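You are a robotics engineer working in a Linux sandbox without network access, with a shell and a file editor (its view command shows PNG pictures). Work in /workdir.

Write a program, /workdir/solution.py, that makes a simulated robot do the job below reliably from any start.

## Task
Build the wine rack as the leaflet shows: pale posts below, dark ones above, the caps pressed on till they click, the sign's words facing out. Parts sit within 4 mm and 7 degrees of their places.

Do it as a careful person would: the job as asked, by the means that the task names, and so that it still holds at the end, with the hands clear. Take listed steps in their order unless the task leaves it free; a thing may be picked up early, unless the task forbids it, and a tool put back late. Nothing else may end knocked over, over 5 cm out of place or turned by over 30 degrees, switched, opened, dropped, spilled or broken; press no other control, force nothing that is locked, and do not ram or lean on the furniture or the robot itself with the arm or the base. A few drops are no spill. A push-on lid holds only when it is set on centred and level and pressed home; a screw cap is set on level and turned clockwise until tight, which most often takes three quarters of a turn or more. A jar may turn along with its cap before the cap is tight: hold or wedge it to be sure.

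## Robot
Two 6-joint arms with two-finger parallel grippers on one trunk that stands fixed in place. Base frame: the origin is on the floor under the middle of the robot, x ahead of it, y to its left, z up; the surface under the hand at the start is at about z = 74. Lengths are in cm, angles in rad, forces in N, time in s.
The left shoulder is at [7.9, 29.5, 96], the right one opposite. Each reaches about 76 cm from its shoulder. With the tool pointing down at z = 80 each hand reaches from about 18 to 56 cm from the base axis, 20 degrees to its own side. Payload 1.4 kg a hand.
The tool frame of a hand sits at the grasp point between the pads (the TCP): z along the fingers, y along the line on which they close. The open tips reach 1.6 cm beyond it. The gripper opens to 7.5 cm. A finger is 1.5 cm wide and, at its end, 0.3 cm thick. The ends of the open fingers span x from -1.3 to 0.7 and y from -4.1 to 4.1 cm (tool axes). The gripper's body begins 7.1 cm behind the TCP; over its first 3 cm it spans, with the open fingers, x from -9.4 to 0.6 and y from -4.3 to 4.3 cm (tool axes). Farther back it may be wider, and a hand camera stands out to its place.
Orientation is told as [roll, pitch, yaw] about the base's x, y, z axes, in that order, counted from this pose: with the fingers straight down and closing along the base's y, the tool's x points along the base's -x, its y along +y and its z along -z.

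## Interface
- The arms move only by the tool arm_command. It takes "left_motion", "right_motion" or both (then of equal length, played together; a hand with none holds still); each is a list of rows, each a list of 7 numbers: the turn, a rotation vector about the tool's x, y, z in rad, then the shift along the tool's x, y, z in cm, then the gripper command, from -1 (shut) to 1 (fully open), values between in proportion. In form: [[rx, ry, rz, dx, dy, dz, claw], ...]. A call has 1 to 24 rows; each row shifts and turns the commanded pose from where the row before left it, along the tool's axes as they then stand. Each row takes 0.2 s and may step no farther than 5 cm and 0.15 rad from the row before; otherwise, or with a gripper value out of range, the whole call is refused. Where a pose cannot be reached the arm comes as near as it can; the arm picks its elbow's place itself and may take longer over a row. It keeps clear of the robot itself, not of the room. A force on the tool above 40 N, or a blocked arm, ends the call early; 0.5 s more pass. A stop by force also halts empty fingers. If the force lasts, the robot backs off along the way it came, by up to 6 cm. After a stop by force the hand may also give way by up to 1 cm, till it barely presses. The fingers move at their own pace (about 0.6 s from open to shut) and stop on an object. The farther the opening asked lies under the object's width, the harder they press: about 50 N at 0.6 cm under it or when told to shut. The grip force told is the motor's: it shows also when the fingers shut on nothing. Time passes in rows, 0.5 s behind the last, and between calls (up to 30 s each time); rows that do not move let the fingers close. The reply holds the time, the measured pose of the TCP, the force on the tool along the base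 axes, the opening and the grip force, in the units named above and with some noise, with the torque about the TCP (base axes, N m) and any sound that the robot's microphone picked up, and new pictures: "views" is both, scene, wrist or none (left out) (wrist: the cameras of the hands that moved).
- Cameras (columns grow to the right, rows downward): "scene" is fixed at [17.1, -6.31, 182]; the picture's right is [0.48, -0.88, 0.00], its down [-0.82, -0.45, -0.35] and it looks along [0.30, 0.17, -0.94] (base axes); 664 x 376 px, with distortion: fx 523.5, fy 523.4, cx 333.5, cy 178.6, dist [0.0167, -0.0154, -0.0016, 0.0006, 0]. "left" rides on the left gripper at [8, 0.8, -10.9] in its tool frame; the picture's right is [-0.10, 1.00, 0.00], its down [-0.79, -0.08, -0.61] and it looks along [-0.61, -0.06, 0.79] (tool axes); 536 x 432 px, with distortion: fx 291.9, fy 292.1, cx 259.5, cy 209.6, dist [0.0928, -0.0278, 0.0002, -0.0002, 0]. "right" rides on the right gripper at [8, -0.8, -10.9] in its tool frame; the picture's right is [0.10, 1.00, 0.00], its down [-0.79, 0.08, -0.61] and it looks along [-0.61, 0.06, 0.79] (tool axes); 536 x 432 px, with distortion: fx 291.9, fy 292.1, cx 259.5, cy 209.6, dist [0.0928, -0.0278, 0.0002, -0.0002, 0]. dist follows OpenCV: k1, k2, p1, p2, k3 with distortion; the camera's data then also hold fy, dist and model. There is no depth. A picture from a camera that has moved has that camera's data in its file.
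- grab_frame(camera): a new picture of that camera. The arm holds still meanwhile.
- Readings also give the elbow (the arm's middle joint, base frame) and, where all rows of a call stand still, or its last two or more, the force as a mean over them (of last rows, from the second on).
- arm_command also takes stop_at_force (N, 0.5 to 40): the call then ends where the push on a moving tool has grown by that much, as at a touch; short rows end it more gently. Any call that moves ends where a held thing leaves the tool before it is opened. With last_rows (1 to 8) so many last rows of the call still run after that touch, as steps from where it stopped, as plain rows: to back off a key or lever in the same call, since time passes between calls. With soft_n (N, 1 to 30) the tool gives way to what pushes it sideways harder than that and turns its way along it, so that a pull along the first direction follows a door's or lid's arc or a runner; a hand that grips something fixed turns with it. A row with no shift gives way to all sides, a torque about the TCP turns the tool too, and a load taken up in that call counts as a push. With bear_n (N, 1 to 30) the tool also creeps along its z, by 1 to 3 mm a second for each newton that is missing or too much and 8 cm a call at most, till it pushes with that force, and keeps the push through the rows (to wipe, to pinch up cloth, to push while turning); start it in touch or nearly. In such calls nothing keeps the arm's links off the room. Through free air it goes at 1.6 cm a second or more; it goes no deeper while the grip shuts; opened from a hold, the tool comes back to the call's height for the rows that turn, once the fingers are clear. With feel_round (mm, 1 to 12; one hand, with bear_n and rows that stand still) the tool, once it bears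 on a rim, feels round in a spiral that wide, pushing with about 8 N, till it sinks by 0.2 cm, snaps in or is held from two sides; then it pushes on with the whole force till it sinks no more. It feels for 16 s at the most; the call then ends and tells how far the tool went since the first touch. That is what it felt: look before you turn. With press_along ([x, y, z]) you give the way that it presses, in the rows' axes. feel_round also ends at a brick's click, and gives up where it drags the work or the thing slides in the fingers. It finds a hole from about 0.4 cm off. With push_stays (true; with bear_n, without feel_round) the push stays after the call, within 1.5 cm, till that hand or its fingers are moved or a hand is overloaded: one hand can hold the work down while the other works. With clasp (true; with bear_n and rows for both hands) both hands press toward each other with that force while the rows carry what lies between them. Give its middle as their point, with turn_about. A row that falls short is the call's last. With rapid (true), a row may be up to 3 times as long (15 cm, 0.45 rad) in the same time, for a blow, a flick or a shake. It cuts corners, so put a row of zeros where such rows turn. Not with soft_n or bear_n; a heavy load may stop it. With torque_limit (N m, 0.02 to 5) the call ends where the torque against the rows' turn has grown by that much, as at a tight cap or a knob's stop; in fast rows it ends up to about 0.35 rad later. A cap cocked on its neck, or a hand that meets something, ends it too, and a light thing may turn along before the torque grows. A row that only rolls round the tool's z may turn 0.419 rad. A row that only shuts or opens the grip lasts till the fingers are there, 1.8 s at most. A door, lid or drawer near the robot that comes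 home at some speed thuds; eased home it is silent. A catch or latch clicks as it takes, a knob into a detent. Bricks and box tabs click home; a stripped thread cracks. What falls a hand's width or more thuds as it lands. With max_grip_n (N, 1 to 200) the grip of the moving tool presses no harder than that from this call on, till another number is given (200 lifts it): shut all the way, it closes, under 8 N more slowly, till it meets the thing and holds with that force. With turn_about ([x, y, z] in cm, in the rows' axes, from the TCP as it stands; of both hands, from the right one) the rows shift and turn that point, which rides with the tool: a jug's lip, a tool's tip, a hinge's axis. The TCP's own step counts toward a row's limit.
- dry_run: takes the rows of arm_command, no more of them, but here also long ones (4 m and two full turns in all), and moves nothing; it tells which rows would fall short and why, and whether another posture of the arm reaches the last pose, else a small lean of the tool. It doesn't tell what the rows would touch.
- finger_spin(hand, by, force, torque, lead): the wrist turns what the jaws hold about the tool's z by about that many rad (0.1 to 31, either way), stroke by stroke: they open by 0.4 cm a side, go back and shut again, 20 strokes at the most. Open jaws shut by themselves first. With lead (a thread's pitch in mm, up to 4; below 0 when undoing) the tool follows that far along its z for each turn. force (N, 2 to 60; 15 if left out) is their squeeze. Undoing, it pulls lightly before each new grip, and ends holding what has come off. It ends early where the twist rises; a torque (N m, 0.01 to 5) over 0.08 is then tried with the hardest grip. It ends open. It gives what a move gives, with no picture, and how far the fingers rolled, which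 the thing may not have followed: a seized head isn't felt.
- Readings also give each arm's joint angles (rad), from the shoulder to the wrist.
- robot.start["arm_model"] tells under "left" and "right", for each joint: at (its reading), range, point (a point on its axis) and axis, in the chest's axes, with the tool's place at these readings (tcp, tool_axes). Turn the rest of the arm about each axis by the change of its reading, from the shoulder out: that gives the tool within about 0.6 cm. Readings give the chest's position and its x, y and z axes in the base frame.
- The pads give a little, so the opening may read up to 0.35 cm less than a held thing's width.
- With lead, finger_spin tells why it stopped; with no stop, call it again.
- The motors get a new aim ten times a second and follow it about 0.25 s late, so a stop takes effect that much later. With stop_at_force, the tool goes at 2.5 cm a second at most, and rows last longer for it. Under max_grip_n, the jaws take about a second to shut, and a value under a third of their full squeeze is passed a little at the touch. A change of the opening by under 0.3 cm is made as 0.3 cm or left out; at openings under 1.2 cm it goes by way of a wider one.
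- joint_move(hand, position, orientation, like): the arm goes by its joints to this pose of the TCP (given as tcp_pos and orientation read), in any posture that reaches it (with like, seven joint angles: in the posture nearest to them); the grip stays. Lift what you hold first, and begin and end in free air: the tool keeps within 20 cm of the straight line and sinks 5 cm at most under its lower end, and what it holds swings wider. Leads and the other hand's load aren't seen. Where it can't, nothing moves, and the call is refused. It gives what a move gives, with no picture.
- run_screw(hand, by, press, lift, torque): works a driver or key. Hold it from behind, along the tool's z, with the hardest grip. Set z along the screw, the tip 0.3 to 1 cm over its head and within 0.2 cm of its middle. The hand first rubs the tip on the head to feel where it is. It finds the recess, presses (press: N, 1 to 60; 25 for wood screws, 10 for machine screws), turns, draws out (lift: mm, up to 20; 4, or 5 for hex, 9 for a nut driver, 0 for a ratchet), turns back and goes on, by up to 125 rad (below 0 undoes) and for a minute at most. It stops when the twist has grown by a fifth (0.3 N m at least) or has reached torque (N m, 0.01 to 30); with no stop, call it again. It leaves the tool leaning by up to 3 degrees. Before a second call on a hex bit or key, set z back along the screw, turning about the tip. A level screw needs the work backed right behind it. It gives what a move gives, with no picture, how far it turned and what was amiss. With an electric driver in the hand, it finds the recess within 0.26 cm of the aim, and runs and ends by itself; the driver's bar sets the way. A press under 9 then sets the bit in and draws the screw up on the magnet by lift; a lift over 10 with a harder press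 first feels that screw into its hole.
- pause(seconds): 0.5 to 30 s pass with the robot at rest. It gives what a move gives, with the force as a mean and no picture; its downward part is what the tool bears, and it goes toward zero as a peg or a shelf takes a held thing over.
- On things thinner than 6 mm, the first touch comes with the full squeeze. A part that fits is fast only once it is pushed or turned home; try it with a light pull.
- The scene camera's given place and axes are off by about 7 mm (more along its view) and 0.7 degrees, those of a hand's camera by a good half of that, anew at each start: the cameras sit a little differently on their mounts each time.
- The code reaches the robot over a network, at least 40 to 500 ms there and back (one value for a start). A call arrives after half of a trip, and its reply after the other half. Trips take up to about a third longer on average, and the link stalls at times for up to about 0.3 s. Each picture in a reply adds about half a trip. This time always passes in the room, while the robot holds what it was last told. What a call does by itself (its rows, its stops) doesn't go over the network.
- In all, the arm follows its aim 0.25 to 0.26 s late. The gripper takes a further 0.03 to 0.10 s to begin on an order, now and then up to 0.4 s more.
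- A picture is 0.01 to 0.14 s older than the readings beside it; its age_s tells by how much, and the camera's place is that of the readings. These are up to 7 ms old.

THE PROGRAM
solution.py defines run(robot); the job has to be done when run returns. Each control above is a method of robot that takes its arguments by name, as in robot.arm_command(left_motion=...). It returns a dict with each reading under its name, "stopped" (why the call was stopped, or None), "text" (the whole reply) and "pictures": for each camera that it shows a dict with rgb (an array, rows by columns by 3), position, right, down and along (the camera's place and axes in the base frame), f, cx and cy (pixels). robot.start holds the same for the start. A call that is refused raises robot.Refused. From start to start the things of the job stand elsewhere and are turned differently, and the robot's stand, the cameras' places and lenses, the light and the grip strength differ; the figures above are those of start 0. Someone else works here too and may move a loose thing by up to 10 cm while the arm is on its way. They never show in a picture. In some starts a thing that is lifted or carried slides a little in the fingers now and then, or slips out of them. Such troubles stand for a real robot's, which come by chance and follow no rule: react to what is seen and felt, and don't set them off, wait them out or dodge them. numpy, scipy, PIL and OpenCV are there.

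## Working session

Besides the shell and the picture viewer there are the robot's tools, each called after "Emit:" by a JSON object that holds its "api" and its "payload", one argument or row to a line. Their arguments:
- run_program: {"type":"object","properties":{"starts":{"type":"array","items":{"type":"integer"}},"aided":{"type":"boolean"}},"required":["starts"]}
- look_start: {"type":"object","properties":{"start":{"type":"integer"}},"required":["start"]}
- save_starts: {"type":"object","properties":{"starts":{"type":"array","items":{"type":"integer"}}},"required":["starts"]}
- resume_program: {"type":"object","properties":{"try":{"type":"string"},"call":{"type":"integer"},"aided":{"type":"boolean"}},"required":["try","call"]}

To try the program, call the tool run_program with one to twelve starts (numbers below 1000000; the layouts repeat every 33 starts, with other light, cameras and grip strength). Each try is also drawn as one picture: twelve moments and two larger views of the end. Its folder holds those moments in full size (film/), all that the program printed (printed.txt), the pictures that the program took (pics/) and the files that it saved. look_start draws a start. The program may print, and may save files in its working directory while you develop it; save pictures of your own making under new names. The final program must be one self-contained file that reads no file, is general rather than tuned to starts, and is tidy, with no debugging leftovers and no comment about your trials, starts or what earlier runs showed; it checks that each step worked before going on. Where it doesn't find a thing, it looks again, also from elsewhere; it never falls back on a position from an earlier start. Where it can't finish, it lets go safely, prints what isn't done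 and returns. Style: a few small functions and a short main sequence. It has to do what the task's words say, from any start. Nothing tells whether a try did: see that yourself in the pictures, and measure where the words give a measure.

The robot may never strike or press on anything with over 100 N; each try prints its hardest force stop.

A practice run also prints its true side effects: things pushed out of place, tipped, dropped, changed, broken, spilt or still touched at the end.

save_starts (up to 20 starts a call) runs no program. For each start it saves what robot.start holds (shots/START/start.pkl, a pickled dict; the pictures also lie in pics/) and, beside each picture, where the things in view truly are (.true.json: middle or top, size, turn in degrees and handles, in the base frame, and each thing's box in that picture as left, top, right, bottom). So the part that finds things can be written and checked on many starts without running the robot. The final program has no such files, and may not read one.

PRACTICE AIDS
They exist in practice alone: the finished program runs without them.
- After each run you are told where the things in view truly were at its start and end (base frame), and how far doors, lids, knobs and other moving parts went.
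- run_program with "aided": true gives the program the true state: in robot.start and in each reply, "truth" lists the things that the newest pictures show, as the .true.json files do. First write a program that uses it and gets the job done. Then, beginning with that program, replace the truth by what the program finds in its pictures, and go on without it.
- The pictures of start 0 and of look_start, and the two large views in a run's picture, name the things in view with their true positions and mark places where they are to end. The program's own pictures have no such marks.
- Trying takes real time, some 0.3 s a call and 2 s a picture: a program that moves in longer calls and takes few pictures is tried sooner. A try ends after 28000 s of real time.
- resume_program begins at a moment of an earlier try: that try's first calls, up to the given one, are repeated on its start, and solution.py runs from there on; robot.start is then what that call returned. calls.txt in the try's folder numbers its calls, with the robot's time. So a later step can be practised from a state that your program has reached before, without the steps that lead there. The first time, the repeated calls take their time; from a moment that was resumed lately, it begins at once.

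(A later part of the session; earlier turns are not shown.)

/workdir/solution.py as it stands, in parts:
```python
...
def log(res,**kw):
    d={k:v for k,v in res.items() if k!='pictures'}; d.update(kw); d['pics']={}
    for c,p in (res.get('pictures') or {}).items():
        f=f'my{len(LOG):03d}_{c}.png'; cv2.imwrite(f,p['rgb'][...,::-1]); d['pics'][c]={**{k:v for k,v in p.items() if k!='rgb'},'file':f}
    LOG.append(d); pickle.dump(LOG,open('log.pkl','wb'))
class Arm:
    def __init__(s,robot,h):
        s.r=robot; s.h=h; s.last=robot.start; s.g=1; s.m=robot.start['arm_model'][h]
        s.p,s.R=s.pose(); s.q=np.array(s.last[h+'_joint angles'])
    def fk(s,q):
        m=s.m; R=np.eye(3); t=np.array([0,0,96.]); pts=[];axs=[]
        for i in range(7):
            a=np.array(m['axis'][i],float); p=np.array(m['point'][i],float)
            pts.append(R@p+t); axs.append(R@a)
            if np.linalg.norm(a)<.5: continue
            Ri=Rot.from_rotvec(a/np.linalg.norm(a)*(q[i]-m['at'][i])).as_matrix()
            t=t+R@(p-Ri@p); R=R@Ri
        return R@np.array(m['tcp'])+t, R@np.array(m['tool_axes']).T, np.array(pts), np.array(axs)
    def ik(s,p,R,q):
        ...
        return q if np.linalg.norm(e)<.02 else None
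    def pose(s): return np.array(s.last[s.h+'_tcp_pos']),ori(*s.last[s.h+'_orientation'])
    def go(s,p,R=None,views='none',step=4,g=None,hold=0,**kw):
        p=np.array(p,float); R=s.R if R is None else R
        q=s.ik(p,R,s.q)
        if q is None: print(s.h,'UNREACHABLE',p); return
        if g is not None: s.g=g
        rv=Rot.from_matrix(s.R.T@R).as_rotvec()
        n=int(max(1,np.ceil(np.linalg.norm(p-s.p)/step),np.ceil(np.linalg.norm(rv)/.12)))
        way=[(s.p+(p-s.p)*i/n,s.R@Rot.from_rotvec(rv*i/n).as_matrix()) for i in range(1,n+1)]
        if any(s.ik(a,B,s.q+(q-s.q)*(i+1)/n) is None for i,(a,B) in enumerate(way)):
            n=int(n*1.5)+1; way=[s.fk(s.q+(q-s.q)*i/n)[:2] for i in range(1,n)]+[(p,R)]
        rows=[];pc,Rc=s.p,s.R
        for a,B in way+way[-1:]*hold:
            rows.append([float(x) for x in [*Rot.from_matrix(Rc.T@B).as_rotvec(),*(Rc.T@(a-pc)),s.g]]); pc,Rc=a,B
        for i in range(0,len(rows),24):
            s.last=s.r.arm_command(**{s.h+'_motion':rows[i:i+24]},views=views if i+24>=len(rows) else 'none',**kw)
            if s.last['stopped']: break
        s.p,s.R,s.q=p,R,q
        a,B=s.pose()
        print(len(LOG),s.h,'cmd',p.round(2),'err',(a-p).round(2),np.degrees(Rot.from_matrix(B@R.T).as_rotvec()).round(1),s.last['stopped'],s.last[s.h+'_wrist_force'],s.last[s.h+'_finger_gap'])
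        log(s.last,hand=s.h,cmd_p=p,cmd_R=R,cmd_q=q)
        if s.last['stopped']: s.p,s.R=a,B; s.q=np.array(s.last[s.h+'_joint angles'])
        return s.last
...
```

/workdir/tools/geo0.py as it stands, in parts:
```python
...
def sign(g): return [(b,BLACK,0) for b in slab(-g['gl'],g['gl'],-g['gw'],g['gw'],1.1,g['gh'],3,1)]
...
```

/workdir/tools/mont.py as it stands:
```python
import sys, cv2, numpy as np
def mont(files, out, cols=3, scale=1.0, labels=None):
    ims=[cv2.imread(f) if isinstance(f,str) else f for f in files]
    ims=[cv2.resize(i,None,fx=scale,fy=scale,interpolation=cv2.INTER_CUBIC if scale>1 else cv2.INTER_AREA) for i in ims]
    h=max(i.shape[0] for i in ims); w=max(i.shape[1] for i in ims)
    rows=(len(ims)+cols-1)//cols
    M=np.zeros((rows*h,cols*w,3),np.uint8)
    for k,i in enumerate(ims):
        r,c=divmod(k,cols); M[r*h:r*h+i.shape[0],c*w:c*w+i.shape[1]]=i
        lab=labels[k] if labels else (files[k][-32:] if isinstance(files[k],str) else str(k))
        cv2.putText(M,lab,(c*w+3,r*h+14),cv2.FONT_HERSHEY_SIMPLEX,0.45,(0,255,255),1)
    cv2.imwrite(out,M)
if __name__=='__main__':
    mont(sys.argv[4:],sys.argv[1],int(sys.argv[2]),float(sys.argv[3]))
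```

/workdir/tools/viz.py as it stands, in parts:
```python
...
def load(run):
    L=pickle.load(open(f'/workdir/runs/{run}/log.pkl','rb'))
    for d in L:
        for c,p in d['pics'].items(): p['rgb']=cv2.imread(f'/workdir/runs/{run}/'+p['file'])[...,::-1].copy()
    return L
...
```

```bash
cd /workdir/tools && time python3 m4.py; cd .. && python3 - <<'E'
import json,glob,numpy as np,pickle
z=set()
for s in range(33):
    for f in glob.glob(f'shots/{s}/pics/*.true.json'):
        for t in json.load(open(f))['things']:
            if t['name']=='rack base': z.add(tuple(t['foot_top_z']))
print(z)
P=np.array([[*pickle.load(open(f'shots/{s}/start.pkl','rb'))[k+'_tcp_pos']] for s in range(33) for k in ('left','right')]).reshape(33,6)
print(P.min(0),P.max(0))
E
```

```text
left offs+mount rms [0.17 0.27 0.25] [0.33 0.33 0.3 ] med [0.08 0.12 0.21] [0.13 0.14 0.14]
    offs [ 1.22 -1.74  2.38 -2.93  1.77  1.06] mount [ 0.1  -0.16 -0.11] [-0.61 -0.   -0.01] base [0. 0. 0.] [0. 0. 0.] sag [0. 0. 0.] lash [0. 0. 0. 0. 0. 0.]
left +base rms [0.09 0.15 0.13] [0.22 0.25 0.27] med [0.04 0.08 0.04] [0.08 0.13 0.12]
    offs [ 1.09  0.67  0.01 -2.44  1.41  0.31] mount [ 0.1   0.19 -0.2 ] [-0.4  -0.06 -0.08] base [-0.78 -0.15 -0.35] [ 0.19 -0.84  0.63] sag [0. 0. 0.] lash [0. 0. 0. 0. 0. 0.]
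left +sag rms [0.16 0.27 0.19] [0.38 0.32 0.31] med [0.06 0.11 0.13] [0.13 0.15 0.14]
    offs [ 1.26 -2.94  2.94 -2.8   1.89  1.08] mount [ 0.12 -0.23 -0.01] [-0.68 -0.08 -0.1 ] base [-0.  0.  0.] [-0. -0. -0.] sag [ 1.26 -0.7   1.31] lash [0. 0. 0. 0. 0. 0.]
left +sag+lash rms [0.16 0.27 0.19] [0.38 0.32 0.31] med [0.06 0.11 0.12] [0.13 0.13 0.15]
    offs [ 1.25 -3.18  3.22 -2.73  1.93  1.06] mount [ 0.09 -0.26  0.03] [-0.67 -0.12 -0.13] base [ 0. -0.  0.] [-0. -0. -0.] sag [ 1.47 -1.02  1.29] lash [ 0.01  0.01  0.07 -0.05 -0.04 -0.02]
left all rms [0.06 0.15 0.13] [0.21 0.24 0.22] med [0.04 0.05 0.03] [0.07 0.07 0.08]
    offs [ 1.07  0.48  0.07 -2.43  1.46  0.28] mount [ 0.09  0.04 -0.04] [-0.42 -0.08 -0.09] base [-0.81 -0.15 -0.15] [ 0.12 -0.81  0.66] sag [ 0.26 -0.26  0.91] lash [-0.15 -0.01  0.01 -0.04 -0.09 -0.07]
right offs+mount rms [0.08 0.14 0.14] [0.29 0.3  0.17] med [0.05 0.06 0.05] [0.28 0.25 0.1 ]
    offs [-0.25  0.29 -0.01  0.41  0.1   0.56] mount [-0.02 -0.2   0.18] [-0.22  0.01  0.02] base [0. 0. 0.] [0. 0. 0.] sag [0. 0. 0.] lash [0. 0. 0. 0. 0. 0.]
right +base rms [0.04 0.11 0.13] [0.1  0.29 0.13] med [0.03 0.04 0.04] [0.05 0.27 0.09]
    offs [-0.26  1.05  0.07  0.55 -0.33  0.68] mount [ 0.07 -0.05 -0.  ] [-0.1  -0.11 -0.08] base [ 0.14 -0.14 -0.31] [ 0.22 -1.15  0.11] sag [0. 0. 0.] lash [0. 0. 0. 0. 0. 0.]
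right +sag rms [0.08 0.13 0.13] [0.31 0.22 0.17] med [0.05 0.07 0.04] [0.26 0.15 0.12]
    offs [-0.23 -0.22  0.77  0.6   0.17  0.58] mount [-0.02 -0.38  0.35] [-0.32  0.05  0.05] base [0. 0. 0.] [ 0. -0. -0.] sag [ 0.38 -1.12  1.52] lash [0. 0. 0. 0. 0. 0.]
right +sag+lash rms [0.08 0.11 0.12] [0.3  0.14 0.14] med [0.03 0.08 0.06] [0.28 0.1  0.07]
    offs [-0.17 -0.71  1.16  0.56  0.28  0.6 ] mount [-0.   -0.36  0.41] [-0.28  0.16  0.13] base [ 0. -0. -0.] [ 0. -0. -0.] sag [ 0.75 -1.37  1.28] lash [-0.12 -0.11 -0.   -0.09 -0.07 -0.09]
right all rms [0.04 0.09 0.13] [0.11 0.16 0.12] med [0.02 0.04 0.04] [0.04 0.07 0.1 ]
    offs [-0.18  0.68  0.38  0.5  -0.31  0.71] mount [ 0.05 -0.22  0.18] [-0.18 -0.02 -0.01] base [ 0.08 -0.13 -0.18] [ 0.12 -1.18  0.06] sag [ 0.41 -0.5   0.98] lash [-0.06 -0.14 -0.05 -0.01 -0.06 -0.05]
{(74.0, 80.0)}
[ 25.2    4.28  95.85  24.3  -48.79  95.97] [ 37.41  47.41 102.48  35.38  -7.84 102.88]
real	0m45.158s
user	0m44.935s
sys	0m0.952s
```

```bash
mkdir -p /workdir/dev && cd /workdir && cat > src/a_base.py <<'E'
import itertools

import cv2
import numpy as np
from scipy import ndimage
from scipy.spatial.transform import Rotation as Rot


class Trouble(Exception):
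    """A step did not work out."""


# ---------------------------------------------------------------- rigid poses (4x4, cm)

DOWN = np.diag([-1.0, 1.0, -1.0, 1.0])


def pose(p=(0, 0, 0), turn=(0, 0, 0)):
    T = np.eye(4)
    T[:3, :3] = cv2.Rodrigues(np.array(turn, float))[0]
    T[:3, 3] = p
    return T


def shift(x=0.0, y=0.0, z=0.0):
    return pose((x, y, z))


def flat(x, y, z, yaw=0.0):
    return pose((x, y, z), (0, 0, yaw))


def pointing(p, yaw, lean):
    """The tool at p, its fingers down and swung forward by lean toward yaw."""
    return flat(*p, yaw) @ pose(turn=(0, -lean, 0)) @ DOWN


def inv(T):
    return np.linalg.inv(T)


def apply(T, points):
    return np.asarray(points, float) @ np.swapaxes(T[..., :3, :3], -1, -2) + (
        T[..., None, :3, 3] if T.ndim > 2 else T[:3, 3])


def twist(T):
    """The shift and the rotation vector of a pose, or of several."""
    return np.concatenate([T[..., :3, 3], Rot.from_matrix(T[..., :3, :3]).as_rotvec()], -1)


def skew(v):
    return np.array([[0, -v[2], v[1]], [v[2], 0, -v[0]], [-v[1], v[0], 0]])


def adjoint(T):
    """Turns a small motion in a frame's own axes into one in the base frame."""
    R = T[:3, :3]
    return np.block([[R, skew(T[:3, 3]) @ R], [np.zeros((3, 3)), R]])


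def heading(T):
    return np.arctan2(T[1, 0], T[0, 0])


def wrap(angle):
    return (angle + np.pi) % (2 * np.pi) - np.pi


def norm(v):
    return np.linalg.norm(v, axis=-1)


def unit(v):
    return v / np.maximum(norm(v), 1e-9)[..., None]
E
cat > src/c_arm.py <<'E'
# ---------------------------------------------------------------- the arms

JOINTS = [0, 1, 3, 4, 5, 6]
# What is unknown of an arm: joint offsets, their drift with posture, sag under gravity, its stand.
OFFSET, DRIFT, SAG, STAND = (slice(6 * i, 6 * i + 6) for i in range(4))
ARM_DOUBT = np.r_[[0.04] * 6, np.radians([0.12, 0.12, 0.12, 0.15, 0.15, 0.15]),
                  0, 0.02, 0.02, 0.02, 0.02, 0, [0.7] * 3, [0.02] * 3]


class Arm:
    """One arm: where its motors say it is, and where it truly is by the estimated errors."""

    def __init__(self, side, start):
        model = start["arm_model"][side]
        self.side, self.parent = side, None
        self.chest = shift(*start["chest position"])
        self.axes = unit(np.array(model["axis"], float)[JOINTS])
        self.pivots = apply(self.chest, np.array(model["point"])[JOINTS])
        self.rest, self.range = np.array(model["at"])[JOINTS], np.array(model["range"])[JOINTS]
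        self.tool = self.chest @ pose(model["tcp"], Rot.from_matrix(np.array(model["tool_axes"]).T).as_rotvec())
        self.screws = np.zeros((6, 4, 4))
        for screw, axis, pivot in zip(self.screws, self.axes, self.pivots):
            screw[:3] = np.c_[skew(axis), np.cross(pivot, axis)]
        self.errors = np.zeros(len(ARM_DOUBT))
        self.read(start)
        self.aim, self.opening, self.load = self.q, self.gap, None

    def read(self, reply):
        T = shift(*reply[self.side + "_tcp_pos"])
        T[:3, :3] = Rot.from_euler("xyz", reply[self.side + "_orientation"]).as_matrix()
        self.reading = T @ DOWN
        self.q = self.solve(self.reading, np.array(reply[self.side + "_joint angles"])[JOINTS], true=False)[0]
        self.gap = reply[self.side + "_finger_gap"]
        self.force = np.array(reply[self.side + "_wrist_force"])

    def chain(self, q):
        """The tool's pose, the joints' places and their axes for these joint angles."""
        a = (q - self.rest)[..., None, None]
        links = np.eye(4) + np.sin(a) * self.screws + (1 - np.cos(a)) * (self.screws @ self.screws)
        for i in range(1, 6):
            links[..., i, :, :] = links[..., i - 1, :, :] @ links[..., i, :, :]
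        R = links[..., :3, :3]
        places = (R @ self.pivots[..., None])[..., 0] + links[..., :3, 3]
        return links[..., 5, :, :] @ self.tool, places, (R @ self.axes[..., None])[..., 0]

    def weights(self, q):
        """How much of the arm's weight bears on each joint, about 1 at most."""
        T, places, axes = self.chain(q)
        levers = (T[..., None, :3, 3] + 2 * places[..., 5:, :]) / 3 - places
        return (levers[..., 0] * axes[..., 1] - levers[..., 1] * axes[..., 0]) / [1, 35, 30, 12, 12, 1]

    def true_chain(self, q):
        e = self.errors
        T, places, axes = self.chain(q + e[OFFSET] + e[DRIFT] + e[SAG] * self.weights(q))
        stand = self.chest @ pose(*np.split(e[STAND], 2)) @ inv(self.chest)
        return stand @ T, apply(stand, places), axes @ stand[:3, :3].T

    def world(self):
        return self.true_chain(self.q)[0]

    def slopes(self):
        """How the tool moves with each of the errors."""
        _, places, axes = self.true_chain(self.q)
        joints = np.c_[np.cross(places, axes), axes].T
        return np.c_[joints, joints, joints * self.weights(self.q), adjoint(self.chest)]

    def state(self):
        return self.errors

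    def restore(self, errors, step):
        self.errors = errors + step

    def solve(self, T, q=None, true=True):
        """Joint angles that bring the tool to a pose (or to each of several), and whether they do."""
        if q is None:
            q = self.guess(T)
        q = np.broadcast_to(q, T.shape[:-2] + (6,))
        slack = 0.03 if true else -0.1
        for _ in range(30):
            now, places, axes = self.true_chain(q) if true else self.chain(q)
            turn = Rot.from_matrix(T[..., :3, :3] @ np.swapaxes(now[..., :3, :3], -1, -2)).as_rotvec()
            miss = np.concatenate([T[..., :3, 3] - now[..., :3, 3], 20 * turn], -1)
            if norm(miss).max() < 2e-3:
                break
            J = np.concatenate([np.cross(axes, now[..., None, :3, 3] - places), 20 * axes], -1)
            step = np.linalg.solve(J @ np.swapaxes(J, -1, -2) + 0.5 * np.eye(6), J @ miss[..., None])[..., 0]
            step /= np.maximum(1, np.abs(step).max(-1, keepdims=True) / 0.4)
            q = np.clip(q + step, self.range[:, 0] + slack, self.range[:, 1] - slack)
        return q, norm(miss) < 0.02

    def guess(self, T):
        """The upright posture, swung toward a pose and rolled as it is."""
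        def angles(T):
            out = T[..., :3, 3] - 15 * T[..., :3, 2] - self.pivots[0]
            swing = np.arctan2(out[..., 1], out[..., 0])
            return swing, wrap(np.arctan2(-T[..., 0, 1], T[..., 1, 1]) - swing)
        (swing, roll), (swing0, roll0) = angles(T), angles(self.tool)
        q = np.broadcast_to(self.rest, T.shape[:-2] + (6,)).copy()
        q[..., 0] += (swing - swing0) * self.axes[0, 2]
        q[..., 5] += (roll - roll0) * np.sign(self.axes[5, 2])
        return np.clip(q, *self.range.T)

    def rows(self, path):
        """arm_command rows that lead through these joint angles, and the angles at each row's end."""
        stops = [self.aim]
        for q in path:
            poses = self.chain(np.linspace(stops[-1], q, 9))[0]
            steps = twist(inv(poses[:-1]) @ poses[1:])
            count = 8 * max(norm(steps[:, :3]).max() / 4.5, norm(steps[:, 3:]).max() / 0.14)
            stops += list(np.linspace(stops[-1], q, int(count) + 2)[1:])
        poses = self.chain(np.array(stops))[0]
        steps = twist(inv(poses[:-1]) @ poses[1:])
        return [[*map(float, s[3:]), *map(float, s[:3]), self.opening / 3.75 - 1] for s in steps], stops[1:]
E
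cat > dev/wrap.py <<'E'
# ---------------------------------------------------------------- development only
import pickle as _pickle, time as _time, traceback as _tb


class Recorder:
    def __init__(s, robot):
        s.robot, s.start, s.Refused, s.n, s.truth = robot, robot.start, robot.Refused, 0, {}
        s.out = open("log.pkl", "wb")
        s.save("start", {}, robot.start)

    def save(s, name, kw, reply):
        d = {k: v for k, v in reply.items() if k != "pictures"}
        d["pics"] = {}
        for c, p in (reply.get("pictures") or {}).items():
            f = f"my{s.n:03d}_{c}.png"
            cv2.imwrite(f, p["rgb"][..., ::-1])
            d["pics"][c] = {**{k: v for k, v in p.items() if k != "rgb"}, "file": f}
        s.last = reply
        _pickle.dump((s.n, name, kw, d), s.out)
        s.out.flush()
        s.n += 1

    def __getattr__(s, name):
        def call(**kw):
            reply = getattr(s.robot, name)(**kw)
            s.save(name, kw, reply)
            return reply
        return call
E
cat > tools/build.py <<'E'
import sys,glob
# build.py            -> final solution.py from src/
# build.py dev/x.py   -> src/ + dev/wrap.py + dev/x.py
parts=[open(f).read().rstrip('\n')+'\n' for f in sorted(glob.glob('/workdir/src/*.py'))]
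if len(sys.argv)>1: parts+=[open('/workdir/dev/wrap.py').read()]+[open('/workdir/'+f).read() for f in sys.argv[1:] if f.endswith('.py')]
out='/workdir/solution.py'
open(out,'w').write('\n\n'.join(parts))
compile(open(out).read(),out,'exec'); print('built',sum(p.count('\n') for p in parts),'lines')
E
cat > tools/lib.py <<'E'
import glob,pickle,sys,os,time,json
for _f in sorted(glob.glob('/workdir/src/*.py')): exec(compile(open(_f).read(),_f,'exec'))
sys.path.insert(0,'/workdir/tools')
from mont import mont
np.set_printoptions(precision=2,suppress=True,linewidth=170)
def load(run,pics=True):
    d=glob.glob(f'/workdir/runs/{run}*')[0]; L=[]
    with open(d+'/log.pkl','rb') as f:
        while True:
            try: n,name,kw,r=pickle.load(f)
            except EOFError: break
            r['pictures']={c:{**p,'rgb':cv2.imread(d+'/'+p['file'])[...,::-1].copy()} for c,p in r['pics'].items()} if pics else {}
            r.update(n=n,call=name,kw=kw); L.append(r)
    return L
def start(s): return pickle.load(open(f'/workdir/shots/{s}/start.pkl','rb'))
E
cat > dev/survey.py <<'E'
def run(robot):
    robot = Recorder(robot)
    L, R = arms = [Arm(s, robot.start) for s in ("left", "right")]
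    r = np.radians
    TOUR = [((34, 20, 98, -15, 5), (30, -30, 98, 0, -5)),
            ((38, 16, 98, -60, 15), (40, -32, 98, 0, 20)),
            ((32, 30, 99, -30, -12), (44, -28, 98, 50, 5)),
            ((30, 46, 98, 0, -5), (34, -4, 98, 15, 5)),
            ((40, 46, 98, 0, 20), (38, -2, 98, 60, 15)),
            ((42, 38, 98, 75, 10), (40, -14, 98, -45, 10))]
    for stop in TOUR:
        rows = {}
        for arm, (x, y, z, yaw, lean) in zip(arms, stop):
            q, ok = arm.solve(pointing((x, y, z), r(yaw), r(lean)))
            if not ok:
                print("unreachable", arm.side, x, y)
            arm.opening = 0.0
            rows[arm.side + "_motion"] = arm.rows([q])[0]
            arm.aim = q
        n = max(map(len, rows.values())) + 1
        rows = {k: v + [[0] * 6 + [-1]] * (n - len(v)) for k, v in rows.items()}
        for i in range(0, n, 24):
            reply = robot.arm_command(**{k: v[i:i + 24] for k, v in rows.items()}, views="wrist" if i + 24 >= n else "none")
            if reply["stopped"]:
                print("STOP", reply["stopped"])
                return
    L.read(reply); R.read(reply)
    rows = {}
    for arm, y in zip(arms, (55, -52)):
        q, ok = arm.solve(pointing((14, y, 99), r(np.sign(y) * 50), 0))
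        rows[arm.side + "_motion"] = arm.rows([q])[0][:24]
    n = max(map(len, rows.values()))
    robot.arm_command(**{k: v + [[0] * 6 + [-1]] * (n - len(v)) for k, v in rows.items()})
    robot.grab_frame(camera="scene")
E
python3 - <<'E'
import sys; sys.path.insert(0,'/workdir/tools')
from lib import *
s=start(3); r=np.radians
A=[Arm(h,s) for h in ('left','right')]
TOUR = [((34, 20, 98, -15, 5), (30, -30, 98, 0, -5)),
            ((38, 16, 98, -60, 15), (40, -32, 98, 0, 20)),
            ((32, 30, 99, -30, -12), (44, -28, 98, 50, 5)),
            ((30, 46, 98, 0, -5), (34, -4, 98, 15, 5)),
            ((40, 46, 98, 0, 20), (38, -2, 98, 60, 15)),
            ((42, 38, 98, 75, 10), (40, -14, 98, -45, 10)),((14,55,99,50,0),(14,-52,99,-50,0))]
for stop in TOUR:
    for a,(x,y,z,yaw,lean) in zip(A,stop):
        t=time.time(); T=pointing((x,y,z),r(yaw),r(lean)); q,ok=a.solve(T); print(a.side,ok,q,a.guess(T),len(a.rows([q])[0]),round(time.time()-t,4))
print(A[0].q,s['left_joint angles'])
E
python3 tools/build.py dev/survey.py
```

```text
left True [0.34 0.18 1.61 1.26 1.58 0.07] [0.27 0.34 1.51 1.3  1.58 0.01] 3 0.0027
right True [-0.    0.12  1.71  1.39  1.57 -0.  ] [-0.04  0.25  1.62  1.27  1.56 -0.04] 3 0.0021
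left True [ 0.41  0.23  1.55  1.15  1.42 -0.62] [ 0.27  0.34  1.51  1.3   1.58 -0.78] 8 0.0024
right True [-0.06  0.1   1.71  0.98  1.55 -0.06] [-0.11  0.25  1.62  1.27  1.56 -0.11] 4 0.0024
left False [ 0.12  0.27  1.53  1.51  1.65 -0.4 ] [-0.02  0.34  1.51  1.3   1.58 -0.54] 5 0.013
right True [ 0.11  0.5   1.19  1.39  1.51 -0.76] [-0.02  0.25  1.62  1.27  1.56 -0.89] 7 0.0025
left True [-0.49  0.28  1.53  1.41  1.61 -0.49] [-0.64  0.34  1.51  1.3   1.58 -0.64] 9 0.0024
right True [0.71 0.53 1.15 1.39 1.61 0.45] [0.72 0.25 1.62 1.27 1.56 0.46] 4 0.0024
left True [-0.46  0.26  1.53  1.04  1.42 -0.43] [-0.58  0.34  1.51  1.3   1.58 -0.58] 10 0.0024
right True [ 0.72  0.55  1.11  1.23  1.49 -0.32] [ 0.64  0.25  1.62  1.27  1.56 -0.4 ] 8 0.0024
left True [-0.25  0.38  1.35  1.32  1.72  1.05] [-0.23  0.34  1.51  1.3   1.58  1.08] 10 0.002
right True [0.4  0.41 1.31 1.36 1.73 1.18] [0.46 0.25 1.62 1.27 1.56 1.25] 6 0.0024
left True [-1.21  0.12  1.66  1.36  1.57 -0.33] [-1.33  0.34  1.51  1.3   1.58 -0.46] 14 0.0024
right True [-1.17  0.01  1.77  1.36  1.57 -0.29] [-1.27  0.25  1.62  1.27  1.56 -0.39] 11 0.0026
[0.58 0.34 1.51 1.3  1.58 0.58] [0.574, 0.335, 0.0, 1.506, 1.299, 1.581, 0.576]
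built 250 lines
```

```bash
cd /workdir && sed -i 's/(32, 30, 99, -30, -12)/(32, 30, 99, -30, -3)/; s/zip(arms, (55, -52))/zip(arms, (48, -40))/; s/pointing((14, y, 99), r(np.sign(y) \* 50), 0)/pointing((24, y, 99), r(np.sign(y) * 30), 0)/' dev/survey.py && python3 tools/build.py dev/survey.py
```

```text
built 250 lines
```

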